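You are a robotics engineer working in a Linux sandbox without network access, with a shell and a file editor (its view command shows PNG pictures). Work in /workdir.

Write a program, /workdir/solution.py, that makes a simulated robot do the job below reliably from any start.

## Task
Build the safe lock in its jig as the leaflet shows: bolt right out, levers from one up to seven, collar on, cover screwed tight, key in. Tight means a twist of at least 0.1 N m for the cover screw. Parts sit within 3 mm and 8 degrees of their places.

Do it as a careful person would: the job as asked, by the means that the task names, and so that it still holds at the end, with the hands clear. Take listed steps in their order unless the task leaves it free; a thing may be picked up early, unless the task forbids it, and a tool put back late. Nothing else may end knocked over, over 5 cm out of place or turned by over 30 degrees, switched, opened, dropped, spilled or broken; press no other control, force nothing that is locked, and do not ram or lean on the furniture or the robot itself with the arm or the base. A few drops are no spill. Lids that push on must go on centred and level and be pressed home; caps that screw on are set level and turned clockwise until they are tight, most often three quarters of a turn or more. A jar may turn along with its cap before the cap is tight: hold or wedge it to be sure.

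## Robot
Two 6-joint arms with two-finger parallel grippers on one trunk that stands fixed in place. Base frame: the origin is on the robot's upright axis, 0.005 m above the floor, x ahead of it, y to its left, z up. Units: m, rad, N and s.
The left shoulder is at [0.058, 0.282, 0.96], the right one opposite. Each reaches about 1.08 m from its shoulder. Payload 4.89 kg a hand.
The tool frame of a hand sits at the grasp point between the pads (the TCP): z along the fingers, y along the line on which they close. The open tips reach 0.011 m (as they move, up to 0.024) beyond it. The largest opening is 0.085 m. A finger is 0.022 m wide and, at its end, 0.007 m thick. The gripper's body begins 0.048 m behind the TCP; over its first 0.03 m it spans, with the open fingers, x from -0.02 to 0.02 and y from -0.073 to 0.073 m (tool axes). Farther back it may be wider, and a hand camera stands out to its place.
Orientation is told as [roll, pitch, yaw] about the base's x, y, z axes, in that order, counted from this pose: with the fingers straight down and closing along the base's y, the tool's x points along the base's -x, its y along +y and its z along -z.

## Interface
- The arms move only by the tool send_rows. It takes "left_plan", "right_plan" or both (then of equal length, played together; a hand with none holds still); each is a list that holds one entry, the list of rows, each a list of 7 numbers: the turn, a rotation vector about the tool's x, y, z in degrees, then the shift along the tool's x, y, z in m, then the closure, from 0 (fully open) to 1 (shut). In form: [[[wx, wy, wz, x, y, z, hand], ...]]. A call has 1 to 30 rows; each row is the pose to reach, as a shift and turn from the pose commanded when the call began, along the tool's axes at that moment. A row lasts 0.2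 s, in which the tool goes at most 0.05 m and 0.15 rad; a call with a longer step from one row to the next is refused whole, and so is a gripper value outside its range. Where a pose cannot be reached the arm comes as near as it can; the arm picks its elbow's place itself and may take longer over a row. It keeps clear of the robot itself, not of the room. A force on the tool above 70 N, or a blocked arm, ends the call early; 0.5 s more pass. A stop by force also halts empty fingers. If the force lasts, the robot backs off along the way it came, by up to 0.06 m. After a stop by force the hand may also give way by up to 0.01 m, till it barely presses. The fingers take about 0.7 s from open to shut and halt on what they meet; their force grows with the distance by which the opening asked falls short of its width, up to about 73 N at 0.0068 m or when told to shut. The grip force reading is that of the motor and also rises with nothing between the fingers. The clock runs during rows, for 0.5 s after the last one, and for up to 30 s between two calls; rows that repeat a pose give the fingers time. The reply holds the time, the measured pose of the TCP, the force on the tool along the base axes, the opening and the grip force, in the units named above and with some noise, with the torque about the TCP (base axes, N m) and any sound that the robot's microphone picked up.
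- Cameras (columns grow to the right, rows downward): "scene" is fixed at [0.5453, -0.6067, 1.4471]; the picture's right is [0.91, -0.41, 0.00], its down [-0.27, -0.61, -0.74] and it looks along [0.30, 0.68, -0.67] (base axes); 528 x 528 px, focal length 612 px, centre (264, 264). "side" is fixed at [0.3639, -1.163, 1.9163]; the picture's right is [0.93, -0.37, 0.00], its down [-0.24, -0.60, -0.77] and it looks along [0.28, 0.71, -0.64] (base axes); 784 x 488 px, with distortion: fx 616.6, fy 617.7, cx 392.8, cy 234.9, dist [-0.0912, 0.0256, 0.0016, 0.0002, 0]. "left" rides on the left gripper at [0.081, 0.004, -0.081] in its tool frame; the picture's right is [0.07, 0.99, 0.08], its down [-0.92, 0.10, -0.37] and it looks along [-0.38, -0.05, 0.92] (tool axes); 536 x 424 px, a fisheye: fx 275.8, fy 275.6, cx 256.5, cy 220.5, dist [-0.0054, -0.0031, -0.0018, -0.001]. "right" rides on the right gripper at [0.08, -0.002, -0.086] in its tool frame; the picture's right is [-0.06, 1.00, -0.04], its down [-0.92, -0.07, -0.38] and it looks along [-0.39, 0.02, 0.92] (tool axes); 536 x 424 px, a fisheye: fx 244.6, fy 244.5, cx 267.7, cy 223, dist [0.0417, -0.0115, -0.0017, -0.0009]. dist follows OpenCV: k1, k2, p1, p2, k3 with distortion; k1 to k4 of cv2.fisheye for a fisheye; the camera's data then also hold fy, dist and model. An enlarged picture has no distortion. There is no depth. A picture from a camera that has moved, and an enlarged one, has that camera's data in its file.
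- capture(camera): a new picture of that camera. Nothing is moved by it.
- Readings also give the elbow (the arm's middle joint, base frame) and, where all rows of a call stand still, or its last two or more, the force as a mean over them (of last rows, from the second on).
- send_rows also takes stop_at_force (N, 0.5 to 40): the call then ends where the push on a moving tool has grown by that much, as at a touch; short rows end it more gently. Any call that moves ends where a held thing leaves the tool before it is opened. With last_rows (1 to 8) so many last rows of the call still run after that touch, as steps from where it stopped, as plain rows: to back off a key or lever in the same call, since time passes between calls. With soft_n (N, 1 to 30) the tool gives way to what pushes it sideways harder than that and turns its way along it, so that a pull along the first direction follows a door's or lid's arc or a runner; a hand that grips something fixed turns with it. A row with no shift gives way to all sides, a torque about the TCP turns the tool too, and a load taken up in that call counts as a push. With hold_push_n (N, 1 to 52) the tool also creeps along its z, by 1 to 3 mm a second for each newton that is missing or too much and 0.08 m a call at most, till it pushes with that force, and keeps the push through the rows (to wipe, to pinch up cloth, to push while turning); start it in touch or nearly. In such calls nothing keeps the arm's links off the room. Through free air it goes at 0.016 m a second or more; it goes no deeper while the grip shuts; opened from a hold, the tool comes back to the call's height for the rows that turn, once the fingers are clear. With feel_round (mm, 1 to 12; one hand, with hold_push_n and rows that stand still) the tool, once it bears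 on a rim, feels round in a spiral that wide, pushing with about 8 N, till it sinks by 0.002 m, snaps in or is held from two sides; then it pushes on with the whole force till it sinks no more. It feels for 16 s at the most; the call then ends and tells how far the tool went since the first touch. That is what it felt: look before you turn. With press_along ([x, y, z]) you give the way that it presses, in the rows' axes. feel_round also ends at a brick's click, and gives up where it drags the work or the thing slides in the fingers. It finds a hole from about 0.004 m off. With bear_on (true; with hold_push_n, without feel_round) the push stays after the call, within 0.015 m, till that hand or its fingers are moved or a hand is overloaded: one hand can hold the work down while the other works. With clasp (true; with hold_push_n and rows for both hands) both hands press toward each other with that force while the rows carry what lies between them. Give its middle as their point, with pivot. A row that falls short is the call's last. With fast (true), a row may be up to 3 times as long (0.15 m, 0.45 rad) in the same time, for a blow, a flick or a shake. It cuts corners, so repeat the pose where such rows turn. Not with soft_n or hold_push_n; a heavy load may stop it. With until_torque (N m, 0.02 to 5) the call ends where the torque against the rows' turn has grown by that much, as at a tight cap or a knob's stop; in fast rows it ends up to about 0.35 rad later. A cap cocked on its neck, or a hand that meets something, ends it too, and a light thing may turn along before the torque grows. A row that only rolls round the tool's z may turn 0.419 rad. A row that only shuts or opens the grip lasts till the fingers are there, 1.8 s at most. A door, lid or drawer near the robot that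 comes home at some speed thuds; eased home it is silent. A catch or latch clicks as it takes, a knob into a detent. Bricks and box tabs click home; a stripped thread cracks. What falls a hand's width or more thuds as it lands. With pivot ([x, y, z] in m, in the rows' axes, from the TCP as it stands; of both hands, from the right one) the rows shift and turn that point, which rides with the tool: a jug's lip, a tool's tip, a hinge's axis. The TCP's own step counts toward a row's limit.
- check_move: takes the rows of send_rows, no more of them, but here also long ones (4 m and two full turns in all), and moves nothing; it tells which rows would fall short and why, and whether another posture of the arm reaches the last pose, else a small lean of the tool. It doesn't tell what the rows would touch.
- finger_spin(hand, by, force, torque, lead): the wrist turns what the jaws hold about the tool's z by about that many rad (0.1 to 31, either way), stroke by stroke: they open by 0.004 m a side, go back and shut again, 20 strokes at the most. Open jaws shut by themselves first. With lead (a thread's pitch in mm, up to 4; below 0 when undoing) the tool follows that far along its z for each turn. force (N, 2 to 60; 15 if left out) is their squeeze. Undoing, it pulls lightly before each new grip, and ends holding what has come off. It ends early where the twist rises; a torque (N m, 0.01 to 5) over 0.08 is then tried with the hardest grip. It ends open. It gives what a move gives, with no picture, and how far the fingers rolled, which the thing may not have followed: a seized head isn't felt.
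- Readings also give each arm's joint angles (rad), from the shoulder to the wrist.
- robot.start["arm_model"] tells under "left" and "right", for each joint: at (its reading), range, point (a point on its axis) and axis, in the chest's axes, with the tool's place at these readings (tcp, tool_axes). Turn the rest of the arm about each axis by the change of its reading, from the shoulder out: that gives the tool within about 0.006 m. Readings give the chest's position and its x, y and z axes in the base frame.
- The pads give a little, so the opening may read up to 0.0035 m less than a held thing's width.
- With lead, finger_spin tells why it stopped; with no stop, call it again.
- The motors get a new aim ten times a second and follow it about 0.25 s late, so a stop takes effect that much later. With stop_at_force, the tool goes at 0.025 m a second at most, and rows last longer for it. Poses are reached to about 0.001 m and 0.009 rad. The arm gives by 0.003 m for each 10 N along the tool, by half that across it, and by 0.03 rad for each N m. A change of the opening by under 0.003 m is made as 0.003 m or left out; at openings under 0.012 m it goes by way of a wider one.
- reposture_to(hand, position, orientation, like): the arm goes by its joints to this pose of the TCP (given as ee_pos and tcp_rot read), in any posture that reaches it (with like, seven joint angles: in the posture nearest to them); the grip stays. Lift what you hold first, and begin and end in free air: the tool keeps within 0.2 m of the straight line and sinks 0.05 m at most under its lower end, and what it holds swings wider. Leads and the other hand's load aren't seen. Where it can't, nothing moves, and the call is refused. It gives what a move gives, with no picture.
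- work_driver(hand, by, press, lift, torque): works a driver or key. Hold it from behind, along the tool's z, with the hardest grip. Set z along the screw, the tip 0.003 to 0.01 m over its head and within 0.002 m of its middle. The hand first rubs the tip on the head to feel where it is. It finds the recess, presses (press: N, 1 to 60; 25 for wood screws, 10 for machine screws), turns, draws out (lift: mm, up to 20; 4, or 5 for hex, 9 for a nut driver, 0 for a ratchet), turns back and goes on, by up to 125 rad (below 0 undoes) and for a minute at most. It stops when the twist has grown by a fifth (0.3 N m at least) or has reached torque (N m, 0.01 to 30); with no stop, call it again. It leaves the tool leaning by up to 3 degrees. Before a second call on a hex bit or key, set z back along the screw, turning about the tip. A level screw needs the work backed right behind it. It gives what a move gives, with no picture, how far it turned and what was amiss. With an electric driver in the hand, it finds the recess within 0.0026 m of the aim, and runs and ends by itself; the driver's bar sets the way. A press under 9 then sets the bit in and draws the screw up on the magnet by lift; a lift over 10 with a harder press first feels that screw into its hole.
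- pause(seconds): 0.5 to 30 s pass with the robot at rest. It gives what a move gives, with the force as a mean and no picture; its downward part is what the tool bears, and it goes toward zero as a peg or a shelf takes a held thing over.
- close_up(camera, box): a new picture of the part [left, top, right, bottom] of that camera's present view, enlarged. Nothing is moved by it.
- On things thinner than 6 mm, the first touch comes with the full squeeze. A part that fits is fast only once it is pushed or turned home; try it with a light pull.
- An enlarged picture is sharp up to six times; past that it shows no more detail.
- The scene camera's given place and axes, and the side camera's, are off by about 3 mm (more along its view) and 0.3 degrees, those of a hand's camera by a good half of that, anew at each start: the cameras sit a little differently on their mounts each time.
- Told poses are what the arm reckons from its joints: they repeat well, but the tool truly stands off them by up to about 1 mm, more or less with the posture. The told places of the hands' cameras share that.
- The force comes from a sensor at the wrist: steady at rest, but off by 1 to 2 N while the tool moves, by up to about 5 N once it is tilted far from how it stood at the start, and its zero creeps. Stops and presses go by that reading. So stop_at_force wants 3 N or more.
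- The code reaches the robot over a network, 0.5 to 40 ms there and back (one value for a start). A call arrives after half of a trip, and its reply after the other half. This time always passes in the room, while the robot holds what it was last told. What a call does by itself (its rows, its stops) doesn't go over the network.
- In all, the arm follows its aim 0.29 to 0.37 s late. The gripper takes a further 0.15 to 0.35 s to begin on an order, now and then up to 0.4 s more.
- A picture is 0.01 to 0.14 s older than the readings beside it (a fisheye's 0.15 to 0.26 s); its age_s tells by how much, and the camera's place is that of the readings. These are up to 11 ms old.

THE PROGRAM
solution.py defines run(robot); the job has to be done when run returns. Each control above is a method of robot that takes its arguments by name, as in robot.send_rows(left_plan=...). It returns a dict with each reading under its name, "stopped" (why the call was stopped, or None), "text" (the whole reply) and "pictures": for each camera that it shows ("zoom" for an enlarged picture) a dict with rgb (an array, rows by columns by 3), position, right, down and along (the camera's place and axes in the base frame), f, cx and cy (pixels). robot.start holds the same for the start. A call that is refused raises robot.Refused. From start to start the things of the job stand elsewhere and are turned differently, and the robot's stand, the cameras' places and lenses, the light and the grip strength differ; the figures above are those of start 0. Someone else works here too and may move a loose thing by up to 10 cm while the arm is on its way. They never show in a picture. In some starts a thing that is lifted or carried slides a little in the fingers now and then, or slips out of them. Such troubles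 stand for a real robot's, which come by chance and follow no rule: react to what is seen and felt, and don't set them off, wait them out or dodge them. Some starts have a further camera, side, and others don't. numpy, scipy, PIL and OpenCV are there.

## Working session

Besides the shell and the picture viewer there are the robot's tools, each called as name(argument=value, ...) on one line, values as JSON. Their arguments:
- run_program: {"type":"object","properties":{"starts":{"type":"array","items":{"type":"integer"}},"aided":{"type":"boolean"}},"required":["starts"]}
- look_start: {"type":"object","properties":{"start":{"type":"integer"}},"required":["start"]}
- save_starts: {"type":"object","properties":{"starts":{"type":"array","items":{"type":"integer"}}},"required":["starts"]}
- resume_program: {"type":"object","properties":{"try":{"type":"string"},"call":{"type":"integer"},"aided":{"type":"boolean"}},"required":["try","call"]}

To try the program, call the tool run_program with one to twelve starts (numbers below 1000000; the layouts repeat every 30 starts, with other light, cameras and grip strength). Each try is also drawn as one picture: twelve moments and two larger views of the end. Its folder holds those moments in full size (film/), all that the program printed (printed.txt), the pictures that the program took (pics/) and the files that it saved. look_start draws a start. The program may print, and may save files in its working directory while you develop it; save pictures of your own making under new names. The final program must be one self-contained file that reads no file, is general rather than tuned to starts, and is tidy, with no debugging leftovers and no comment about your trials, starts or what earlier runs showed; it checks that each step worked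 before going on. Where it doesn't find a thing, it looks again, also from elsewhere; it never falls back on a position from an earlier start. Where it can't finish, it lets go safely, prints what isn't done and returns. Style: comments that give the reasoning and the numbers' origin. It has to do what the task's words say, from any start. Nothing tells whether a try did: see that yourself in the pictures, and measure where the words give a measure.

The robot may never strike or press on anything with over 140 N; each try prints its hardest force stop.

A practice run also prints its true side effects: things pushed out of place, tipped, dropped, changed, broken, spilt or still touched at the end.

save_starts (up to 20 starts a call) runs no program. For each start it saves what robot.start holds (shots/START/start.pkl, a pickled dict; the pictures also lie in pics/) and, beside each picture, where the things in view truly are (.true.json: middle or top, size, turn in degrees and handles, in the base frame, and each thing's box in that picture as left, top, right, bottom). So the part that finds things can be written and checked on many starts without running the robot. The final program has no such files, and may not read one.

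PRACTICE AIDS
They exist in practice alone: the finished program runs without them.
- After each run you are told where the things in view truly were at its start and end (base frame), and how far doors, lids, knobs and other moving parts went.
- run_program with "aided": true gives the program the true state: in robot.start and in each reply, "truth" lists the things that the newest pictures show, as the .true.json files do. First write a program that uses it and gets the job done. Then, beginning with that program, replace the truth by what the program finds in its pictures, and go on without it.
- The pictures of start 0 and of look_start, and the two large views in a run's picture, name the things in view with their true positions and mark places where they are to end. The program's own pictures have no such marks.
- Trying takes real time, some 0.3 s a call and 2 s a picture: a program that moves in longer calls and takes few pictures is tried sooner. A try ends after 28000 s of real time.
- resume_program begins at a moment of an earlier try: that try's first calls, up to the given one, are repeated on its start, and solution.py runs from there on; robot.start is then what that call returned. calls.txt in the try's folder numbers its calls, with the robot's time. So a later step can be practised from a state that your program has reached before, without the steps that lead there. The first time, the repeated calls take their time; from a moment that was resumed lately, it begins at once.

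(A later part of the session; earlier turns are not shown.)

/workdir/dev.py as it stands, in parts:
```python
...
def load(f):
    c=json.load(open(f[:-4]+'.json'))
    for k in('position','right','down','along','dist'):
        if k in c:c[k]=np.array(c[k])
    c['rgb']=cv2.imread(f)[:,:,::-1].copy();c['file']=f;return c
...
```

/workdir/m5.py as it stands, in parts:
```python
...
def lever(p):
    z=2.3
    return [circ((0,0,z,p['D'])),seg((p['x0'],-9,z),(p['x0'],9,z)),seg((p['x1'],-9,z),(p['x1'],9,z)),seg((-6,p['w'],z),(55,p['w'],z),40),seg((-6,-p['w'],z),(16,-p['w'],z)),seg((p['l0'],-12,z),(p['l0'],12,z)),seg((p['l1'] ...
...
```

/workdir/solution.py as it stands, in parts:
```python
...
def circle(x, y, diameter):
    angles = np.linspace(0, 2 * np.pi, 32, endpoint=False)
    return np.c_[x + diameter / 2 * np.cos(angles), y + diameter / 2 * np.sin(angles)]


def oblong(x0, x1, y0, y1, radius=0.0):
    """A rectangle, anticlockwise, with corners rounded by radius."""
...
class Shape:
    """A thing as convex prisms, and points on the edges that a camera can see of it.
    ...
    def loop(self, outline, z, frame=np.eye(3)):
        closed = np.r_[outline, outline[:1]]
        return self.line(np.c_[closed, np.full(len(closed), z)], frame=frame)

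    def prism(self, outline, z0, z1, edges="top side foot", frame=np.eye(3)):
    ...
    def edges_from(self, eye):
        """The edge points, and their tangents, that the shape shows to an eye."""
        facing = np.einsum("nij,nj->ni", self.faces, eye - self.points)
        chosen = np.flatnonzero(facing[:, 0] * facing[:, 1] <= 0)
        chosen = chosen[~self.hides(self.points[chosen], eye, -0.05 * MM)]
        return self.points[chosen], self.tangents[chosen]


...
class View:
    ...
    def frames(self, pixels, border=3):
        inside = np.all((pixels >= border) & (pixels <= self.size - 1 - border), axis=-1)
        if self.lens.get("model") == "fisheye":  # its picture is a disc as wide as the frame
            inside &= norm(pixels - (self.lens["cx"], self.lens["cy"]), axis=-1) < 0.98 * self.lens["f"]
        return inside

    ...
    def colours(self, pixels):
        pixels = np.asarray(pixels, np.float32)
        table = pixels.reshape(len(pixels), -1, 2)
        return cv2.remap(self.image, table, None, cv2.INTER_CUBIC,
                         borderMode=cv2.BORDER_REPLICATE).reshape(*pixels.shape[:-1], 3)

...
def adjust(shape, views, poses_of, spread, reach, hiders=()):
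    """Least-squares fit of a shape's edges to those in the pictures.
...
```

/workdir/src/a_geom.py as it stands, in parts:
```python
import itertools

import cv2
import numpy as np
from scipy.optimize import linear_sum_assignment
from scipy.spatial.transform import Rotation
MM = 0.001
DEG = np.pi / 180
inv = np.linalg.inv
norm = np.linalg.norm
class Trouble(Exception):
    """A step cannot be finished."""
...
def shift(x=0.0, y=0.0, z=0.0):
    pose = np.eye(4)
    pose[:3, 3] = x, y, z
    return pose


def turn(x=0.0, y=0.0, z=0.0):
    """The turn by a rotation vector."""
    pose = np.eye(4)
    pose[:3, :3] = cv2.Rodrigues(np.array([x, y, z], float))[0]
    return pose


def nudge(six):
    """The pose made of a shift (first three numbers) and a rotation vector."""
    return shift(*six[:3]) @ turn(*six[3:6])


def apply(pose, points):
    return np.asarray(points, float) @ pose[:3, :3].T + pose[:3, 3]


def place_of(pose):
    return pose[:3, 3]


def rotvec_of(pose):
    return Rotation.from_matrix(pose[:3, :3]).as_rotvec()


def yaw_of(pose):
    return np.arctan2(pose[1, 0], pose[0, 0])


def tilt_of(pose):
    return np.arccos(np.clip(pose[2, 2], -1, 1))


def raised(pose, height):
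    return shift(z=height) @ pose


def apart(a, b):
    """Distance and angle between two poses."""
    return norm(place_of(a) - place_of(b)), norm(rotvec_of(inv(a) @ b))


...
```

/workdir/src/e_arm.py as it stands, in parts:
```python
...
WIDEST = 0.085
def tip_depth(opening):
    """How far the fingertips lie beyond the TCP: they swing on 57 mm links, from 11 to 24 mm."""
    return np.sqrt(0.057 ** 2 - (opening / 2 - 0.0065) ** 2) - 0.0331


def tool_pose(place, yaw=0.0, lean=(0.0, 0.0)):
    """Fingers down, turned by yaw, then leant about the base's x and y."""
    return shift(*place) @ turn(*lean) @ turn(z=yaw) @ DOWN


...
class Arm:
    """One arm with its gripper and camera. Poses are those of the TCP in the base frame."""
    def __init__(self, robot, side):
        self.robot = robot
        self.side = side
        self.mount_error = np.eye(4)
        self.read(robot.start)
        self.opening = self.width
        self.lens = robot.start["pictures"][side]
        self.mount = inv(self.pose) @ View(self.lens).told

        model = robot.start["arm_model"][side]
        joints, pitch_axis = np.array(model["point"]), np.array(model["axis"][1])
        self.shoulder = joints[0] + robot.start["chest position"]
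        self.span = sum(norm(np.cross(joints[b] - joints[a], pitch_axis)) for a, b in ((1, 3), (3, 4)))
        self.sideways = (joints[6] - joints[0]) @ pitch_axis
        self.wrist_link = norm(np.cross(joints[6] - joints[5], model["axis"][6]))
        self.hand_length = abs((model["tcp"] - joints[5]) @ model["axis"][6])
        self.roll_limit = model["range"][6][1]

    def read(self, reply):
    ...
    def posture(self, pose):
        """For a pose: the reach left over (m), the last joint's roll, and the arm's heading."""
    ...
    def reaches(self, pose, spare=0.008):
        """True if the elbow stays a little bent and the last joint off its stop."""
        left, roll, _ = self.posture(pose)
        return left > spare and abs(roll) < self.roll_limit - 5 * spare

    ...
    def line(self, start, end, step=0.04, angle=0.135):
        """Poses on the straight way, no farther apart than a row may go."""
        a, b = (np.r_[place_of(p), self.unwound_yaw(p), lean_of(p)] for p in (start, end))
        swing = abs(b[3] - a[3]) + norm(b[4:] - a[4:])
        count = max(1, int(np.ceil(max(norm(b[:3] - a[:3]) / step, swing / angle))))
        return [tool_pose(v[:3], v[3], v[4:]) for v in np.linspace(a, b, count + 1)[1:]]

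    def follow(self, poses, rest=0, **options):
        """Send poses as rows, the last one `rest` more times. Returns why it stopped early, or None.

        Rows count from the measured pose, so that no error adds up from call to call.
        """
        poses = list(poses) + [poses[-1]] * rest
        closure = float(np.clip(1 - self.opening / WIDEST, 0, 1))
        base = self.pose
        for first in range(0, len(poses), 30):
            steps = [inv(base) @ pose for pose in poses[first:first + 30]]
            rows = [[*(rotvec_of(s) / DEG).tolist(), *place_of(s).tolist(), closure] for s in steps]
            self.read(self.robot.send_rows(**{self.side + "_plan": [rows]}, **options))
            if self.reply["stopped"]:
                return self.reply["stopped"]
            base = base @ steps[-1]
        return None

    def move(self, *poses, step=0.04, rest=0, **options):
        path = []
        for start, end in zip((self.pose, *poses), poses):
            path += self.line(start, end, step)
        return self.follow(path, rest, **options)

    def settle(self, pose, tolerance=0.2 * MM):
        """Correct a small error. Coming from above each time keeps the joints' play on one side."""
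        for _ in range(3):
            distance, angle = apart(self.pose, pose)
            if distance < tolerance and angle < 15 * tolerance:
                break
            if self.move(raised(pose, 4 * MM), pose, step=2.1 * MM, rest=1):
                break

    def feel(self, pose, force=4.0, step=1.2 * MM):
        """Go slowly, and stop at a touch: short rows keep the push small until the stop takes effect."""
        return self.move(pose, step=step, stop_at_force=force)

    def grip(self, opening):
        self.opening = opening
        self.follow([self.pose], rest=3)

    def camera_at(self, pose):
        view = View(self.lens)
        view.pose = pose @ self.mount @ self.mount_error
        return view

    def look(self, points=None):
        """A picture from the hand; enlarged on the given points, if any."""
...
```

View /workdir/v/m.png

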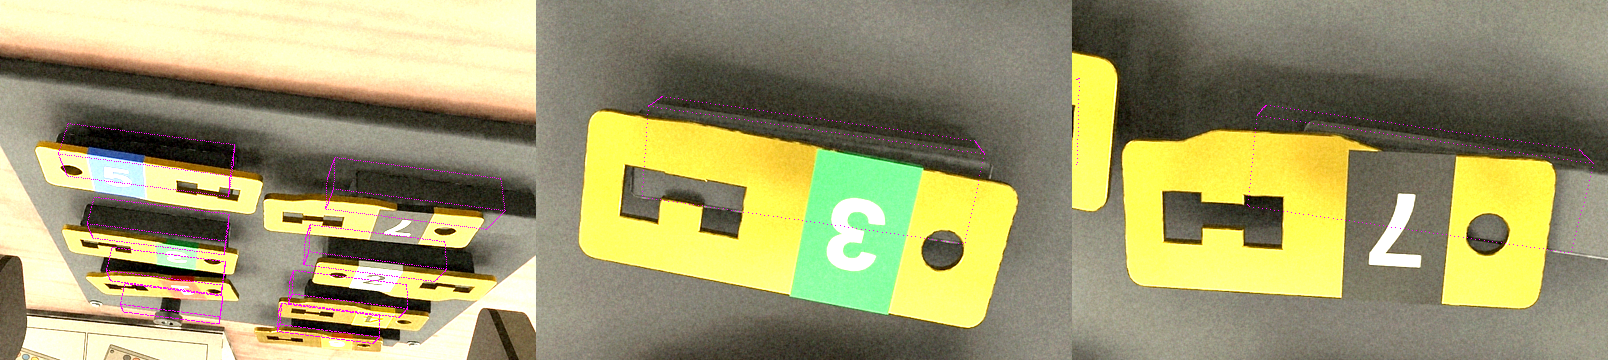

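```bash
cd /workdir; cat > src/c_parts.py <<'E'
# ---------------------------------------------------------------- the kit
# Sizes are in mm, measured in close-ups, for a case 120 mm long. The whole kit is some percent
# larger or smaller at each start, which the survey of the jig measures. The case's frame lies
# midway between its screw bosses at the height of the rim; the bolt shoots along its +x.

BENCH_Z = -40.4
PLATE_Z = -28.9
FLOOR_Z = -26.0
POST = (-34.6, 7.25)
POST_TOP = 5.9
DOWEL = (48.15, -29.35)
SCREW_HOLES = ((-48.15, -29.35), (48.15, 29.35))
KEYHOLE = (0.0, -19.8)
DOTS = [(20.22 * k, -70.75) for k in range(-3, 4)]  # the jig's legend: marks 1 to 7
TAIL = 2.4  # thickness of the bolt's tail
LEVER = 2.35
LEVER_SIDE = 12.38
COLLAR = 4.2
COVER = 2.7
ESCUTCHEON = 14.1
SCREW = 17.4
HEAD = 4.1
TRAY = 7.7
RAIL = 17.3
BLOCK = 25.0

ACROSS_X = np.array([[0, 0, 1], [1, 0, 0], [0, 1, 0]], float)  # an outline in (y, z), drawn out along x
ACROSS_Y = np.array([[0, 1, 0], [0, 0, 1], [1, 0, 0]], float)  # an outline in (z, x), drawn out along y


def jig_shape(scale):
    shape = Shape(scale, 1.8).prism(oblong(-91.5, 101, -82.2, 62, 2), BENCH_Z, PLATE_Z - 1, "top")
    for x, y in DOTS:
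        shape.loop(circle(x, y, 15.2), PLATE_Z)
    shape.prism(oblong(-60, 60, -40.9, 39.85), PLATE_Z, FLOOR_Z, "")
    for wall in ((-60, 60, -40.9, -37.5), (-60, 60, 36.6, 39.85), (-60, -56.65, -37.5, 36.6),
                 (56.65, 60, -37.5, -6.95), (56.65, 60, 21.65, 36.6)):
        shape.prism(oblong(*wall), PLATE_Z, -0.6, "top")  # the rim's bevel puts its edges lower
    for x, y in SCREW_HOLES:
        shape.prism(circle(x, y, 12.65), FLOOR_Z, 0, "top").loop(circle(x, y, 5.45), 0)
    shape.prism(circle(*DOWEL, 11.5), FLOOR_Z, 0, "")
    for x, y in (POST, DOWEL):
        shape.prism(circle(x, y, 5.3), FLOOR_Z, 3.5, "").loop(circle(x, y, 3.15), POST_TOP - 0.1)
    return shape


def tray_shape(scale):
    return Shape(scale, 4.0).prism(oblong(-104, 104, -115.5, 115.5, 3), 0, TRAY, "top")


def rails_shape(scale):
    """The seven rails on the tray that carry the levers."""
    shape = Shape(scale, 2.0)
    for x, y in list(itertools.product((-50, 38), (-84, -29, 25.5, 80)))[:7]:
        shape.prism(oblong(x - 26, x + 26, y - 7.5, y + 7.5), TRAY, RAIL, "top")
    return shape


def block_shape(scale):
    return Shape(scale, 2.5).prism(oblong(-71.8, 71.8, -26, 26), 0, BLOCK)


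def bolt_shape(scale):
    """Its frame lies at the far end of its slot, where the post stands when the bolt is right out."""
    shape = Shape(scale).prism(oblong(-13.6, 112, -13.5, 13.5, 2), 0, TAIL, "")
    shape.line([(70, 13.5, TAIL), (-13.6, 13.5, TAIL), (-13.6, -13.5, TAIL), (70, -13.5, TAIL)])
    shape.prism(oblong(69.9, 114.2, -13.35, 13.35), 0, 18.7)
    shape.prism(oblong(48.3, 51.7, -1.7, 1.7), TAIL, 23.6, "top side")
    shape.spacing = 0.8
    return shape.loop(oblong(-3.4, 16.8, -3.4, 3.4, 3.39), TAIL)


def lever_shape(scale, belly=None):
    """Its frame lies in its pivot hole. The belly, which the key lifts, differs from lever to lever."""
    outline = oblong(-9.55, 59.2, -LEVER_SIDE, LEVER_SIDE, 2.8)
    shape = Shape(scale, 1.2).prism(outline, 0, LEVER, "")
    rim = np.r_[[(50, -LEVER_SIDE)], np.roll(outline, 5, axis=0), [(17, -LEVER_SIDE)]]
    if belly is not None:
        low = -LEVER_SIDE - belly
        bulge = np.array([(17.5, -LEVER_SIDE), (25, low), (43.5, low), (49, -LEVER_SIDE)])
        shape.prism(bulge, 0, LEVER, "")
        rim = np.r_[rim, bulge]
    shape.line(np.c_[rim, np.full(len(rim), LEVER)]).loop(circle(0, 0, 6.85), LEVER)
    for x in (6.15, 22.95):  # the borders of the coloured mark
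        shape.line([(x, -LEVER_SIDE, LEVER), (x, LEVER_SIDE, LEVER)])
    for mouth, end in ((39.4, 33.0), (46.4, 52.85)):  # the gate's two pockets
        shape.line([(mouth, 4.43, LEVER), (end, 4.43, LEVER), (end, -4.43, LEVER), (mouth, -4.43, LEVER)])
    return shape


def collar_shape(scale):
    return Shape(scale, 0.5).prism(circle(0, 0, 15.4), 0, COLLAR).loop(circle(0, 0, 6.57), COLLAR)


def cover_shape(scale):
    shape = Shape(scale, 1.8).prism(oblong(-60, 60, -40.8, 39.85, 2.5), 0, COVER - 0.3, "top")
    shape.prism(oblong(-10.35, 10.35, -38.8, 16.9, 4), COVER, ESCUTCHEON - 0.6, "top foot")
    shape.spacing = 1.0
    for x, y in (POST, DOWEL, *SCREW_HOLES):
        shape.loop(circle(x, y, 7.3), COVER - 0.2)
    keyhole = np.r_[np.roll(circle(*KEYHOLE, 8), 4, axis=0)[:25], [(-2.8, -33.8), (2.8, -33.8)]]
    return shape.loop(keyhole, ESCUTCHEON - 0.3)


def screw_shape(scale):
    """Its frame lies at its tip."""
    shape = Shape(scale, 0.4).prism(circle(0, 0, 5.2), 1.0, SCREW - HEAD, "side foot")
    shape.prism(circle(0, 0, 10.3), SCREW - HEAD, SCREW - 1.25)
    return shape.prism(circle(0, 0, 8.37), SCREW - 1.25, SCREW, "top")


def key_shape(scale):
    """Its frame lies at its tip; the bit points along -y."""
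    shape = Shape(scale, 0.8).prism(circle(0, 0, 6.3), 0.8, 60, "side foot")
    shape.prism(oblong(-1.6, 1.6, -11, -3), 1.2, 20.3)
    shape.prism(circle(0, 72.8, 28.9), -1.8, 1.8, "top foot", ACROSS_X)
    for face in (-1.8, 1.8):
        shape.loop(circle(0, 75.5, 10.6), face, ACROSS_X)
    return shape


@functools.lru_cache(maxsize=256)
def hand_shape(opening, margin=0.0):
    """The gripper in its tool frame, grown by margin (mm). Its points outline the fingers."""
    inner, tip = opening / MM / 2, tip_depth(opening) / MM + margin
    shape = Shape(spacing=3.0)
    for side in (-1, 1):
        pad = sorted((side * (inner - 0.3 * margin), side * (inner + 7 + margin)))
        shape.prism(oblong(tip - 39, tip, -11 - margin, 11 + margin, 4), *pad, "top foot", ACROSS_Y)
        backing = sorted((side * (inner + 7), side * (inner + 13.5 + margin)))
        shape.prism(oblong(-7.5 - margin, 7.5 + margin, *backing), tip - 40, tip - 5.5, "top side")
        links = np.array([(inner + 1, tip - 35), (6, -75), (70, -75), (inner + 30, tip - 43), (inner + 15, tip - 35)])
        shape.prism((links * (side, 1))[::side], -16 - 2 * margin, 16 + 2 * margin, "", ACROSS_X)
    shape.prism(oblong(-20, 20, -30, 30), -80, -48, "").prism(oblong(-58, 40, -43, 43), -200, -76, "")
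    return shape.prism(oblong(60, 100, -22, 22), -120, -100, "")  # the camera, behind its lens


E
cat > src/f_find.py <<'E'
# ---------------------------------------------------------------- finding things in pictures

def refine(shape, pose, view, spread, reach=2.5 * MM, hiders=(), axes=np.eye(4)):
    """The best pose near the given one, and its support. spread: three shifts and three turns, in axes."""
    centre = axes.copy()
    centre[:3, 3] = apply(pose, shape.points.mean(axis=0))
    from_centre, camera = inv(centre) @ pose, view.pose
    x, support = adjust(shape, [view], lambda x, _: (centre @ nudge(x) @ from_centre, camera), spread, reach, hiders)
    return centre @ nudge(x) @ from_centre, support


def best_fit(shape, guesses, view, spread, enough=2.0, **options):
    """Refine the guesses in turn, until one has enough support."""
    best = None, -1.0
    for guess in guesses:
        fit = refine(shape, guess, view, spread, **options)
        if fit[1] > best[1] + 0.02:  # between equal fits the earlier guess is the likelier
            best = fit
        if best[1] > enough:
            break
    return best


def spread_of(sideways, height, tilt, yaw):
    """How far a pose may be off, from mm and degrees."""
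    return np.array([sideways * MM, sideways * MM, height * MM, tilt * DEG, tilt * DEG, yaw * DEG])


def edge_directions(view, grid, height):
    """The picture seen from above on a level plane, as edge strength times exp(2i * edge direction)."""
    pixels = view.pixels(np.dstack([grid, np.full(grid.shape[:2], height)]))
    top_view = cv2.GaussianBlur(view.colours(pixels), (0, 0), 0.7)
    along_x, along_y = np.gradient(top_view, axis=(0, 1))
    slope = along_y - 1j * along_x
    faint = (1.2 * view.grain + 0.025 * top_view.mean(axis=2)) ** 2  # grain of the sensor and of the wood
    field = (slope ** 2).sum(axis=2) / ((abs(slope) ** 2).sum(axis=2) + 3 * faint)
    return field * view.frames(pixels)


def search(shape, lying, view, middle, half, yaws, count, cell):
    """Likely poses of a shape that lies as in `lying`, but shifted and turned anywhere in a square."""
    centre = apply(lying, shape.points.mean(axis=0))
    lying = shift(*-centre[:2]) @ lying
    points, tangents = shape.edges_from(apply(inv(lying), (0.001, 0.002, centre[2] + 2)))
    points, tangents = apply(lying, points), tangents @ lying[:3, :3].T
    level = np.flatnonzero(abs(tangents[:, 2]) < 0.5)
    level = level[::max(1, len(level) // 130)]
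    points, directions = points[level], np.arctan2(tangents[level, 1], tangents[level, 0])

    # Edges at different heights are looked up in top views of their own, which undoes the parallax.
    size, rim = int(2 * half / cell), int(norm(points[:, :2], axis=1).max() / cell) + 2
    ticks = (np.arange(size + 2 * rim) - rim) * cell - half
    grid = np.dstack(np.meshgrid(middle[0] + ticks, middle[1] + ticks, indexing="ij"))
    layers = np.round((points[:, 2].max() - points[:, 2]) / (4 * cell)).astype(int)
    agreement = {}
    for layer in np.unique(layers):
        field = edge_directions(view, grid, points[layers == layer, 2].mean())
        for k in range(12):
            agreement[layer, k] = (field * np.exp(-2j * np.pi * k / 12)).real.astype(np.float32)

    best, best_yaw = np.full((size, size), -np.inf, np.float32), np.zeros((size, size))
    for yaw in yaws:
        cells = np.round(apply(turn(z=yaw), points)[:, :2] / cell).astype(int) + rim
        bins = np.round((directions + yaw) * 12 / np.pi).astype(int) % 12
        score = np.zeros((size, size), np.float32)
        for (i, j), layer, k in zip(cells, layers, bins):
            score += agreement[layer, k][i:i + size, j:j + size]
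        best_yaw[score > best] = yaw
        best = np.maximum(best, score)

    found, gap = [], max(3, rim // 3)
    for _ in range(count):
        i, j = np.unravel_index(best.argmax(), best.shape)
        found.append((best[i, j] / len(points), shift(*grid[i + rim, j + rim]) @ turn(z=best_yaw[i, j]) @ lying))
        best[max(0, i - gap):i + gap, max(0, j - gap):j + gap] = -np.inf
    return found


def read_mark(view, pose, digit_height):
    """A numbered mark whose middle lies at pose: its digit's pattern and its ground colour."""
    across, up = np.meshgrid(np.linspace(-0.52, 0.52, 16), np.linspace(-0.62, 0.62, 20))
    patch = view.colours(view.pixels(apply(pose, np.dstack([across, up, 0 * up]) * digit_height)))
    ground = np.median(np.r_[patch[:, 0], patch[:, -1]], axis=0)
    pattern = cv2.GaussianBlur(norm(patch - ground, axis=2), (0, 0), 0.8)
    pattern -= pattern.mean()
    return pattern.ravel() / (norm(pattern) + 1e-6), np.log(np.maximum(ground, 0) + 20)


def mark_mismatch(a, b):
    """About 0 for the same digit on the same colour. Brightness counts little, as exposures differ."""
    tint = a[1] - b[1]
    return 1 - a[0] @ b[0] + norm(tint - 0.8 * tint.mean())


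def measure_belly(view, pose, scale):
    """How far a lever's belly stands out (mm): where the brass ends, going outwards."""
    bellies = np.arange(-1, 7.5, 0.1)
    x, y = np.meshgrid(np.linspace(27, 42, 20), -LEVER_SIDE - bellies)
    profile = view.colours(view.pixels(apply(pose, np.dstack([x, y, 0 * x + LEVER]) * scale * MM))).mean(axis=1)
    slope = norm(np.gradient(profile, axis=0), axis=1)
    peaks = np.flatnonzero((slope >= np.roll(slope, 1)) & (slope >= np.roll(slope, -1)) & (slope >= 0.5 * slope.max()))
    return float(np.clip(bellies[peaks[0]], 0.2, 7))


E
python3 - <<'E'
import re
p='/workdir/src/a_geom.py';t=open(p).read().replace('import itertools\n','import functools\nimport itertools\n');open(p,'w').write(t)
p='/workdir/src/e_arm.py';t=open(p).read()
a=t.index('    def follow(');b=t.index('    def camera_at')
t=t[:a]+'''    def follow(self, poses, rest=0, **options):
        """Send poses as rows, the last one `rest` more times. Returns why it stopped early, or None."""
        poses = list(poses) + [poses[-1]] * rest
        closure = float(np.clip(1 - self.opening / WIDEST, 0, 1))
        start = self.aim
        for first in range(0, len(poses), 30):
            batch = poses[first:first + 30]
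            steps = [inv(self.aim) @ pose for pose in batch]
            rows = [[*(rotvec_of(s) / DEG).tolist(), *place_of(s).tolist(), closure] for s in steps]
            self.read(self.robot.send_rows(**{self.side + "_plan": [rows]}, **options))
            if self.reply["stopped"]:
                self.resume_from(self.aim, batch)
                return self.reply["stopped"]
            self.aim = batch[-1]
        self.trim_aim(*apart(start, self.aim))
        return None

    def resume_from(self, start, poses):
        """After a stop the robot's aim lies on the rows' way, as far along as the tool got, or at the tool."""
        if "measured one" in self.reply["stopped"]:
            self.aim = self.pose
            return
        way = [start] + [p for a, b in zip((start, *poses), poses) for p in self.line(a, b, 0.1 * MM, 0.005)]
        self.aim = min(way, key=lambda p: norm(((p - self.pose) * (0.1, 0.1, 0.1, 1))))
        self.trim_aim(0, 0)

    def trim_aim(self, travelled, turned):
        """Rows count from the robot's aim, which it does not tell, so it is tracked here.

        The tool lands up to half a millimetre off its aim, at random, and ignores very small
        steps. So the tracked aim only leans toward the measured pose, and only after real moves.
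        """
        distance, angle = apart(self.aim, self.pose)
        if norm(self.force) > 6 or norm(self.torque) > 0.4:
            return  # the arm is giving way to a load
        if distance > 3 * MM or angle > 0.025:
            self.aim = self.pose
            return
        error = inv(self.aim) @ self.pose
        self.aim = self.aim @ nudge(np.r_[0.3 * (travelled > 0.035) * place_of(error),
                                          0.25 * (turned > 0.03) * rotvec_of(error)])

    def move(self, *poses, step=0.04, rest=0, **options):
        path = [p for start, end in zip((self.aim, *poses), poses) for p in self.line(start, end, step)]
        return self.follow(path, rest, **options)

    def align(self, pose, points, tolerance=0.45 * MM):
        """Go to a nearby pose so exactly that the given points of the tool frame are within tolerance."""
        wanted = apply(pose, points)
        for sign in (1, -1, 1.5, -1.5):
            miss = apply(self.pose, points) - wanted
            if norm(miss[:, :2], axis=1).max() < tolerance and abs(miss[:, 2]).max() < 2 * MM:
                return
            # A small detour makes the arm take up a correction that it would otherwise ignore.
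            self.move(raised(pose, 2 * MM) @ nudge(sign * np.array([MM, MM, 0, 0, 0, 0.025])), pose, step=0.01, rest=1)

    def feel(self, pose, force=4.0, step=1.2 * MM):
        """Go slowly, and stop at a touch: short rows keep the push small until the stop takes effect."""
        return self.move(pose, step=step, stop_at_force=force)

    def grip(self, opening):
        self.opening = opening
        self.follow([self.aim], rest=2)

'''+t[b:]
t=t.replace("        self.opening = self.width\n","        self.aim = self.pose\n        self.opening = self.width\n        self.load = None  # the thing in the fingers\n        self.case = None  # the case's pose as this arm reckons it\n")
open(p,'w').write(t)
E
cat > src/g_job.py <<'E'
# ---------------------------------------------------------------- things and grips

class Thing:
    """Something on the bench. For a part of the lock, in mm at scale 1:

    seat: its place in the case's frame; entry: how far above the seat it begins to go in;
    fits: the points of its own frame that have to meet their counterparts.
    """

    def __init__(self, name, shape, seat=(0, 0, 0), entry=0.0, fits=((0, 0, 0),), round_=False):
        self.name = name
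        self.kind = name.split()[0]
        self.shape = shape
        self.seat = shift(*np.multiply(seat, shape.unit))
        self.entry = entry * shape.unit
        self.fits = np.multiply(fits, shape.unit)
        self.round = round_
        self.belly = None
        self.pose = None  # where it was last seen
        self.known = False  # whether it is believed to be there still
        self.in_hand = None  # its pose in the tool frame while it is held
        self.seated = False

    def middle(self, pose=None):
        return apply(self.pose if pose is None else pose, self.shape.points.mean(axis=0))

    def surround(self, margin):
        """Points that enclose it with a margin, to aim a close-up at."""
        points = apply(self.pose, self.shape.points[::5])
        return np.concatenate([points + margin * axis for axis in np.r_[np.eye(3), -np.eye(3)]])


class Grip:
    """A way to take a part: the tool's pose in the part's frame, and the width between the pads.

    The pads close on `point`, and their lowest corner lies at that point's height. With twist
    or offset the hand comes down a little askew or aside, and the closing fingers move the part.
    """

    def __init__(self, point, yaw, width, gap, pitch=0.0, roll=0.0, twist=0.0, offset=0.0, cost=0.0):
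        self.point, self.yaw, self.width, self.pitch, self.roll = point, yaw, width, pitch, roll
        self.twist, self.offset = twist, offset
        self.opening = round(max(0.0125, width + 2 * (gap + abs(offset) + 0.011 * abs(twist))), 3)
        self.cost = cost + 3 * abs(pitch) + 20 * abs(roll) + 12 * abs(twist) + 0.25 * abs(offset) / MM

    @functools.cached_property
    def tool(self):
        corner = 0.007 * abs(np.sin(self.pitch)) + 0.004 * (1 - np.cos(self.pitch)) + 0.02 * abs(np.sin(self.roll))
        return (tool_pose(self.point, self.yaw) @ shift(z=-corner) @ turn(y=self.pitch) @ turn(x=self.roll)
                @ shift(z=-tip_depth(self.width)))

    def approach(self, pose):
        askew = shift(*self.point) @ turn(z=self.twist) @ shift(*-self.point)
        return pose @ askew @ self.tool @ shift(y=self.offset)


def grips_for(part):
    """The ways to take a part that leave room for the fingers when it is put in."""
    unit = part.shape.unit
    pitches = np.array([0, 8, -8, 16, -16, 24, -24, 30, -30]) * DEG  # leaning extends the arm's reach
    twists = np.array([0, 5, -5, 10, -10]) * DEG  # for yaws at which the last joint meets its stop
    if part.kind == "bolt":  # by the end of its head, which stays outside the case; the camera sees the slot
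        return [Grip(np.array([96 * unit + 0.012, 0, 3 * MM]), 0.0, 26.9 * unit, gap * MM, pitch, 0, twist, cost=-gap / 4)
                for pitch in pitches for twist in twists for gap in (5, 2.5)]
    if part.kind == "cover":  # by the escutcheon, over the centre of mass
        return [Grip(np.array([0, 0, COVER * unit + 1.5 * MM]), yaw, 21 * unit, 5 * MM, pitch, 0, twist, cost=cost)
                for pitch in pitches for twist in twists for yaw, cost in ((90 * DEG, 0), (-90 * DEG, 4))]
    if part.kind == "key":  # by the faces of its bow; the camera sees the bit
        return [Grip(np.array([0, 0, 63 * unit]), yaw, 3.7 * unit, 6 * MM, pitch, 0, twist, cost=cost)
                for pitch in pitches for twist in twists for yaw, cost in ((90 * DEG, 0), (-90 * DEG, 4))]
    if part.round:
        low, width = ((SCREW - HEAD) * unit - 2 * MM, 10.2) if part.kind == "screw" else (-2.5 * MM, 15.4)
        lows = [(low, 0)] if part.kind == "screw" else [(low, 0), (0.5 * MM, 3)]
        return [Grip(np.array([0, 0, z]), yaw, width * unit, 3.5 * MM, pitch, cost=cost)
                for pitch in pitches for yaw in np.arange(0, 360, 15) * DEG for z, cost in lows]
    grips = []  # a lever: by its edges, across the belly or beside the pivot hole
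    for x, cost in ((30, 0), (37, 0.3), (44, 0.8), (6, 0.8), (0, 1.3)):
        belly = part.belly if x > 20 else 0
        for (low, shallow), gap, offset, pitch, roll in itertools.product(
                ((-3, 0), (0.4, 4)), (3, 1.6), (0, 2, -2, 4, -4), pitches, np.array([0, 5, -5, 10, -10]) * DEG):
            point = np.array([x * unit, -belly / 2 * unit, low * MM - 0.02 * abs(roll)])
            grips.append(Grip(point, np.pi, (2 * LEVER_SIDE + belly) * unit, gap * MM, pitch, roll, 0, offset * MM,
                              cost + shallow + (3 - gap) / 2))
    return grips


# ---------------------------------------------------------------- the job

WORK_SPOT = np.array([0.83, -0.03, 0.74])  # only where to look first: ahead, at the height of a workbench
SEEN = 0.5  # the least support of a fit that counts as having seen the thing


class Bench:
    """What is known of the bench, and moving and looking around over it."""

    def __init__(self, robot):
        self.robot = robot
        self.left, self.right = Arm(robot, "left"), Arm(robot, "right")
        self.arm = None  # the arm at work; the other one waits aside
        self.scale = 1.0
        self.jig = Thing("jig", jig_shape(1.0))
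        self.things = [self.jig]
        self.legend = {}

    @property
    def unit(self):
        return self.scale * MM

    @property
    def top(self):
        """The height of the bench."""
        return self.jig.pose[2, 3] + BENCH_Z * self.unit if self.jig.known else WORK_SPOT[2]

    def others(self, part=None):
        return [t for t in self.things if t.known and t is not part and t.in_hand is None]

    def hiders(self, part):
        """Whatever may be in front of a part."""
        return [(t.shape, t.pose) for t in self.things if t.known and t is not part
                and norm(t.middle() - part.middle()) < 0.12]

    # -- moving

    def use(self, arm):
        """Let this arm work, with the other one out of its way."""
        if arm is self.arm:
            return arm
        self.park(self.left if arm is self.right else self.right)
        self.arm = arm
        if arm.case is not None:
            self.jig.pose = arm.case
        elif self.jig.known:
            self.calibrate(measure_scale=False)
        return arm

    def park(self, arm):
        self.travel(tool_pose((0.55, np.sign(arm.shoulder[1]) * 0.5, self.top + 0.25)), arm, rest=0)

    def travel(self, goal, arm=None, rest=2):
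        """Up, across and down again, just over whatever stands near the way."""
        arm = arm or self.arm
        lowest, radius = hand_shape(0.02).points, 0.09
        if arm.load:
            carried = apply(arm.load.in_hand, arm.load.shape.points)
            lowest, radius = np.r_[lowest, carried], max(radius, norm(carried[:, :2], axis=1).max() + 0.025)
        level = self.top + (POST_TOP - BENCH_Z) * self.unit
        way = np.linspace(place_of(arm.aim), place_of(goal), 40)
        for thing in self.things:
            if thing.kind == "key" and thing is not arm.load:  # by far the tallest thing
                if not thing.known or norm((way - thing.middle())[:, :2], axis=1).min() < radius + 0.02:
                    level = self.top + 0.11
        ends = [raised(pose, max(0, level + 0.012 - apply(pose, lowest)[:, 2].min())) for pose in (arm.aim, goal)]
        distance, angle = apart(arm.aim, goal)
        if distance < 0.012 and angle < 0.15:
            ends = []
        if arm.move(*ends, goal, step=0.03 if arm.load else 0.045, rest=rest) and not arm.load:
            raise Trouble("the arm met something on its way")

    def reachable(self, pose):
        """The pose, drawn toward the shoulder as far as the arm needs."""
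        toward = (self.arm.shoulder - place_of(pose)) * (1, 1, 0)
        while self.arm.posture(pose)[0] < 0.012:
            pose = shift(*0.005 * toward / norm(toward)) @ pose
        return pose

    def overlook(self, spot, half, enlarge=True):
        """A picture of a square of the bench, from where the fingers hide none of it."""
        arm, height = self.arm, max(1.8 * half, 0.2)
        camera = np.array([spot[0] - 0.2 * height, spot[1], self.top + height])
        toward = (arm.shoulder - camera) * (1, 1, 0)
        toward /= norm(toward)
        for k in range(12):  # out of reach: stand back and lean
            pose = tool_pose(camera + 0.008 * k * toward, 0, 2 * DEG * k * np.array([-toward[1], toward[0]]))
            pose = pose @ shift(*-place_of(arm.mount))
            if arm.reaches(pose, 0.012):
                break
        arm.opening = WIDEST
        self.travel(self.reachable(pose))
        corners = np.c_[spot[:2] + circle(0, 0, 2.2 * half), np.full(32, self.top)]
        return arm.look(corners if enlarge else None)

    # -- the jig, and with it the cameras' mounts, the kit's scale and the bench's height

    def find_jig(self):
        ahead, around = np.arange(-111, -68, 3) * DEG, np.arange(0, 360, 3) * DEG
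        for step, yaws in (((0, 0), ahead), ((-0.05, -0.15), ahead), ((0, 0.15), around), ((-0.15, 0), around)):
            spot = WORK_SPOT[:2] + step
            view = self.overlook(spot - (0.05, 0), 0.18, enlarge=False)
            # In one picture a larger jig looks like a nearer one, so heights stand in for sizes.
            found = [search(self.jig.shape, shift(z=WORK_SPOT[2] + dz), view, spot, 0.24, yaws, 1, 1.6 * MM)[0]
                     for dz in np.arange(0.012, 0.07, 0.007)]
            guesses = [pose for _, pose in sorted(found, key=lambda f: -f[0])[:3]]
            pose, support = best_fit(self.jig.shape, guesses, view, spread_of(5, 8, 0.2, 3), reach=4 * MM)
            if support > SEEN:
                self.jig.pose, self.jig.known = pose, True
                return view
        raise Trouble("the jig was not found")

    def size_up_jig(self, first_view):
        """A second picture from much nearer tells size from distance."""
        eye = place_of(first_view.pose)
        view = self.overlook(self.jig.middle(), 0.125)
        fits = []
        for scale in np.arange(0.93, 1.08, 0.01):
            guess = shift(*(scale - 1) * (place_of(self.jig.pose) - eye)) @ self.jig.pose
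            pose, support = refine(jig_shape(scale), guess, view, spread_of(3, 4, 0.3, 1), 4 * MM)
            fits.append((support - 20 * apart(pose, guess)[0], scale, pose))
        _, self.scale, self.jig.pose = max(fits, key=lambda fit: fit[0])
        self.jig.shape = jig_shape(self.scale)

    def calibrate(self, measure_scale):
        """Find how the camera truly sits on this hand: the jig must look the same from all sides,
        and lie at the height at which the fingertips feel it."""
        arm, jig = self.arm, self.jig
        views, seen = [], []

        def look_from(pose):
            self.travel(self.reachable(pose))
            view = arm.look(jig.surround(0.004))
            guesses = [shift(*step) @ jig.pose for step in 3 * MM * np.r_[[(0, 0, 0)], np.eye(3), -np.eye(3)]]
            found, support = best_fit(jig.shape, guesses, view, spread_of(3, 3, 0.4, 0.5), 0.8,
                                      reach=4 * MM, hiders=self.hiders(jig))
            if support > SEEN:
                views.append(view)
                seen.append(found)

        arm.opening = WIDEST
        side = np.sign(arm.shoulder[1])
        for place, yaw in (((0.0, 0.03 * side, 0.19), 0), ((-0.02, 0.02 * side, 0.085), 90 * side),
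                           ((-0.02, 0, 0.085), -90 * side), ((-0.02, 0.05 * side, 0.06), 0)):
            look_from(tool_pose(place_of(jig.pose) + place, yaw * DEG))
        if len(views) < 3:
            raise Trouble("the jig could not be seen clearly")

        arm.opening = 0.013
        spot = apply(jig.pose, np.array([-60 * side, -68, PLATE_Z]) * self.unit)
        touch = self.reachable(raised(tool_pose(spot, yaw_of(jig.pose) + 90 * DEG), tip_depth(arm.opening)))
        self.travel(raised(touch, 0.009), rest=0)
        if not arm.feel(raised(touch, -0.01)):
            raise Trouble("the jig was not felt where it was seen")
        arm.move(raised(arm.aim, -MM), rest=1)
        rim = arm.pose[2, 3] - tip_depth(arm.width) - PLATE_Z * self.unit
        arm.move(raised(arm.aim, 0.05))

        # Unknowns: the mount's error (6), the case's x, y and yaw, and the scale's error.
        level = shift(*jig.pose[:2, 3], rim) @ turn(z=yaw_of(jig.pose))
        spread = np.array([2 * MM] * 3 + [0.004] * 3 + [0.01, 0.01, 0.05, 0.02 if measure_scale else 1e-5])
        corners = np.c_[oblong(-60, 60, -70, 40), np.zeros(4)] * self.unit

        def case_of(x):
            return level @ shift(x[6], x[7]) @ turn(z=x[8])

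        def misfit(unknowns):
            x = unknowns * spread
            misses = [apply(view.told @ nudge(x), (1 + x[9]) * apply(inv(view.pose) @ found, corners))
                      - apply(case_of(x), (1 + x[9]) * corners) for view, found in zip(views, seen)]
            return np.r_[np.ravel(misses) / (0.4 * MM), unknowns]

        x = least_squares(misfit, np.zeros(10), loss="soft_l1").x * spread
        arm.mount_error, arm.case = nudge(x), case_of(x)
        self.legend[arm] = [read_mark(views[-1], seen[-1] @ shift(*np.array([*dot, PLATE_Z]) * self.unit), 8.6 * self.unit)
                            for dot in DOTS]
        if measure_scale:
            self.scale *= 1 + x[9]
            jig.shape = jig_shape(self.scale)
        jig.pose = arm.case

E
sed -i 's/from scipy.optimize import linear_sum_assignment/from scipy.optimize import least_squares, linear_sum_assignment/' src/a_geom.py
cat > src/z_dev.py <<'E'

# ================= practice harness (not part of the final program) =================
import pickle,time,traceback,sys
np.set_printoptions(suppress=True,precision=2,linewidth=200)
_LOG=[];_FITS=[];_ROB=[None]
def dbg(*a):
    r=_ROB[0];_LOG.append('[%d %.0fs] '%(r.n,r.clock)+' '.join(str(x) for x in a))
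def pstr(p): return '(%.1f %.1f %.1f y%.1f t%.1f)'%(*place_of(p)*1e3,yaw_of(p)/DEG,tilt_of(p)/DEG) if p is not None else 'None'
class Rec:
    def __init__(s,r): s.r=r;s.start=r.start;s.Refused=r.Refused;s.calls=[];s.n=0;s.clock=0;s.truth={}
    def __getattr__(s,name):
        def f(**kw):
            o=getattr(s.r,name)(**kw);s.n+=1;s.clock=o.get('clock',s.clock)
            s.calls.append((name,kw,{k:({c:{a:b for a,b in p.items() if a!='rgb'} for c,p in v.items()} if k=='pictures' else v) for k,v in o.items()}))
            if o.get('pictures') and o.get('truth'):s.truth=o['truth']
            odd=[l for l in o['text'].split('\n') if not l.startswith(('left','right','chest','clock','taken','stops so far')) and 'of its own' not in l and 'as much as was asked' not in l]
            if odd:dbg('   !!',name,odd)
            return o
        return f
_bf=best_fit
def best_fit(shape,guesses,view,spread,*a,**k):
    guesses=list(guesses);t=time.time();r=_bf(shape,guesses,view,spread,*a,**k)
    if r[0] is None:return r
    who=sys._getframe(1).f_code.co_name;_FITS.append((_ROB[0].n,who,shape,r[0],view,view.pose,k.get('hiders',())))
    d=apart(r[0],guesses[0]);dbg('  fit#%d'%(len(_FITS)-1),who,'sup %.2f'%r[1],pstr(r[0]),'moved %.1fmm %.1fdeg'%(d[0]*1e3,d[1]/DEG),'%.1fs'%(time.time()-t));return r
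_run=run
def run(robot):
    r=_ROB[0]=Rec(robot)
    try:_run(r)
    except BaseException:
        dbg(traceback.format_exc());print(traceback.format_exc()[-600:])
    if not getattr(robot,'replay',False) is True:
        open('log.txt','w').write('\n'.join(_LOG)+'\n');pickle.dump((r.start,r.calls),open('rec.pkl','wb'))
E
cat > src/x3.py <<'E'
def run(robot):
    b=Bench(robot);b.use(b.right);v=b.find_jig();b.size_up_jig(v);dbg('scale',b.scale,pstr(b.jig.pose));b.calibrate(True)
    dbg('scale',b.scale,pstr(b.jig.pose),place_of(b.arm.mount_error)*1e3,rotvec_of(b.arm.mount_error)*1e3,'top',b.top)
    b.overlook(apply(b.jig.pose,(0.25,-0.07,0)),0.18)
    b.overlook(apply(b.jig.pose,(0.22,0.075,0)),0.1)
    b.use(b.left)
    dbg('left',pstr(b.jig.pose),place_of(b.arm.mount_error)*1e3,rotvec_of(b.arm.mount_error)*1e3,'top',b.top)
    b.overlook(apply(b.jig.pose,(-0.24,-0.03,0)),0.145)
E
cat src/{a_geom,b_model,c_parts,d_view,e_arm,f_find,g_job,x3,z_dev}.py > solution.py
```

```text
(no output)
```

run_program(starts=[1,5,8], aided=true)

```text
start 1: the program ran to its end; ended at 72 s after 36 calls; force stops 0; side effects: none; picture: runs/008_start1/film.png
truly, at the start (base frame, m): red marked lever middle [0.861, 0.138, 0.754], turned -95.0 degrees; white marked lever middle [0.804, 0.142, 0.754], turned -97.0 degrees; green marked lever middle [0.874, 0.225, 0.754], turned -96.0 degrees; yellow marked lever middle [0.761, 0.238, 0.754], turned -99.0 degrees; blue marked lever middle [0.924, 0.201, 0.753], turned -99.0 degrees; orange marked lever middle [0.813, 0.231, 0.754], turned -97.0 degrees; black marked lever middle [0.758, 0.141, 0.754], turned -85.0 degrees; lever collar middle [0.921, 0.137, 0.755], turned -95.0 degrees; lock bolt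 middle [0.641, -0.224, 0.746], turned -103.0 degrees; lock cover middle [0.752, -0.252, 0.742], turned 79.0 degrees; safe key middle [0.916, -0.231, 0.784], turned -95.0 degrees; cover screw middle [0.907, -0.274, 0.762], turned -95.0 degrees; cover screw middle [0.904, -0.317, 0.762], turned -95.0 degrees
truly, at the end (base frame, m): red marked lever middle [0.861, 0.138, 0.754], turned -95.0 degrees; white marked lever middle [0.804, 0.142, 0.754], turned -97.0 degrees; green marked lever middle [0.874, 0.225, 0.754], turned -96.0 degrees; yellow marked lever middle [0.761, 0.238, 0.754], turned -99.0 degrees; blue marked lever middle [0.924, 0.201, 0.753], turned -99.0 degrees; orange marked lever middle [0.813, 0.231, 0.754], turned -97.0 degrees; black marked lever middle [0.758, 0.141, 0.754], turned -85.0 degrees; lever collar middle [0.921, 0.137, 0.755], turned -95.0 degrees; lock bolt middle [0.641, -0.224, 0.746], turned -103.0 degrees; lock cover middle [0.752, -0.252, 0.742], turned 79.0 degrees; safe key middle [0.916, -0.231, 0.784], turned -95.0 degrees; cover screw middle [0.907, -0.274, 0.762], turned -95.0 degrees; cover screw middle [0.904, -0.317, 0.762], turned -95.0 degrees; leaflet middle [1.092, -0.091, 0.866], turned -93.0 degrees; stubby screwdriver middle [0.829, -0.375, 0.751], turned 25.0 degrees

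start 5: the program ran to its end; ended at 73 s after 36 calls; force stops 0; side effects: none; picture: runs/008_start5/film.png
truly, at the start (base frame, m): red marked lever middle [0.869, 0.086, 0.754], turned -74.0 degrees; white marked lever middle [0.924, 0.174, 0.754], turned -100.0 degrees; green marked lever middle [0.917, 0.095, 0.754], turned -86.0 degrees; yellow marked lever middle [0.817, 0.196, 0.754], turned -95.0 degrees; blue marked lever middle [0.817, 0.113, 0.754], turned -102.0 degrees; orange marked lever middle [0.872, 0.191, 0.754], turned -95.0 degrees; black marked lever middle [0.978, 0.161, 0.754], turned -107.0 degrees; lever collar middle [0.977, 0.08, 0.754], turned -95.0 degrees; lock bolt middle [0.718, -0.306, 0.746], turned -133.0 degrees; lock cover middle [0.865, -0.319, 0.742], turned 74.0 degrees; safe key middle [0.967, -0.288, 0.783], turned -95.0 degrees; cover screw middle [0.959, -0.33, 0.762], turned -95.0 degrees; cover screw middle [0.955, -0.372, 0.762], turned -95.0 degrees
truly, at the end (base frame, m): red marked lever middle [0.869, 0.086, 0.754], turned -74.0 degrees; white marked lever middle [0.924, 0.174, 0.754], turned -100.0 degrees; green marked lever middle [0.917, 0.095, 0.754], turned -86.0 degrees; yellow marked lever middle [0.817, 0.196, 0.754], turned -95.0 degrees; blue marked lever middle [0.817, 0.113, 0.754], turned -102.0 degrees; orange marked lever middle [0.872, 0.191, 0.754], turned -95.0 degrees; black marked lever middle [0.978, 0.161, 0.754], turned -107.0 degrees; lever collar middle [0.977, 0.08, 0.754], turned -95.0 degrees; lock bolt middle [0.718, -0.306, 0.746], turned -133.0 degrees; lock cover middle [0.865, -0.319, 0.742], turned 74.0 degrees; safe key middle [0.967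, -0.288, 0.783], turned -95.0 degrees; cover screw middle [0.959, -0.33, 0.762], turned -95.0 degrees; cover screw middle [0.955, -0.372, 0.762], turned -95.0 degrees; stubby screwdriver middle [0.913, -0.512, 0.75], turned -79.0 degrees; leaflet middle [1.179, -0.202, 0.859], turned -100.0 degrees

start 8: the program ran to its end; ended at 71 s after 36 calls; force stops 0; side effects: none; picture: runs/008_start8/film.png
truly, at the start (base frame, m): red marked lever middle [0.763, 0.144, 0.754], turned 77.0 degrees; white marked lever middle [0.879, 0.216, 0.754], turned -107.0 degrees; green marked lever middle [0.932, 0.21, 0.754], turned -100.0 degrees; yellow marked lever middle [0.768, 0.215, 0.754], turned -100.0 degrees; blue marked lever middle [0.809, 0.135, 0.754], turned -90.0 degrees; orange marked lever middle [0.878, 0.141, 0.754], turned 80.0 degrees; black marked lever middle [0.817, 0.214, 0.754], turned -104.0 degrees; lever collar middle [0.927, 0.116, 0.755], turned -96.0 degrees; lock bolt middle [0.624, -0.331, 0.747], turned 71.0 degrees; lock cover middle [0.74, -0.294, 0.743], turned 1.0 degrees; safe key middle [0.914, -0.251, 0.785], turned -96.0 degrees; cover screw middle [0.904, -0.294, 0.764], turned -96.0 degrees; cover screw middle [0.9, -0.337, 0.764], turned -96.0 degrees; stubby screwdriver middle [0.893, -0.447, 0.751], turned -36.0 degrees
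truly, at the end (base frame, m): red marked lever middle [0.763, 0.144, 0.754], turned 77.0 degrees; white marked lever middle [0.879, 0.216, 0.754], turned -107.0 degrees; green marked lever middle [0.932, 0.21, 0.754], turned -100.0 degrees; yellow marked lever middle [0.768, 0.215, 0.754], turned -100.0 degrees; blue marked lever middle [0.809, 0.135, 0.754], turned -90.0 degrees; orange marked lever middle [0.878, 0.141, 0.754], turned 80.0 degrees; black marked lever middle [0.817, 0.214, 0.754], turned -104.0 degrees; lever collar middle [0.927, 0.116, 0.755], turned -96.0 degrees; lock bolt middle [0.624, -0.331, 0.747], turned 71.0 degrees; lock cover middle [0.74, -0.294, 0.743], turned 1.0 degrees; safe key middle [0.914, -0.251, 0.785], turned -96.0 degrees; cover screw middle [0.904, -0.294, 0.764], turned -96.0 degrees; cover screw middle [0.9, -0.337, 0.764], turned -96.0 degrees; leaflet middle [1.11, 0.019, 0.878], turned -91.0 degrees; stubby screwdriver middle [0.893, -0.447, 0.751], turned -36.0 degrees
```

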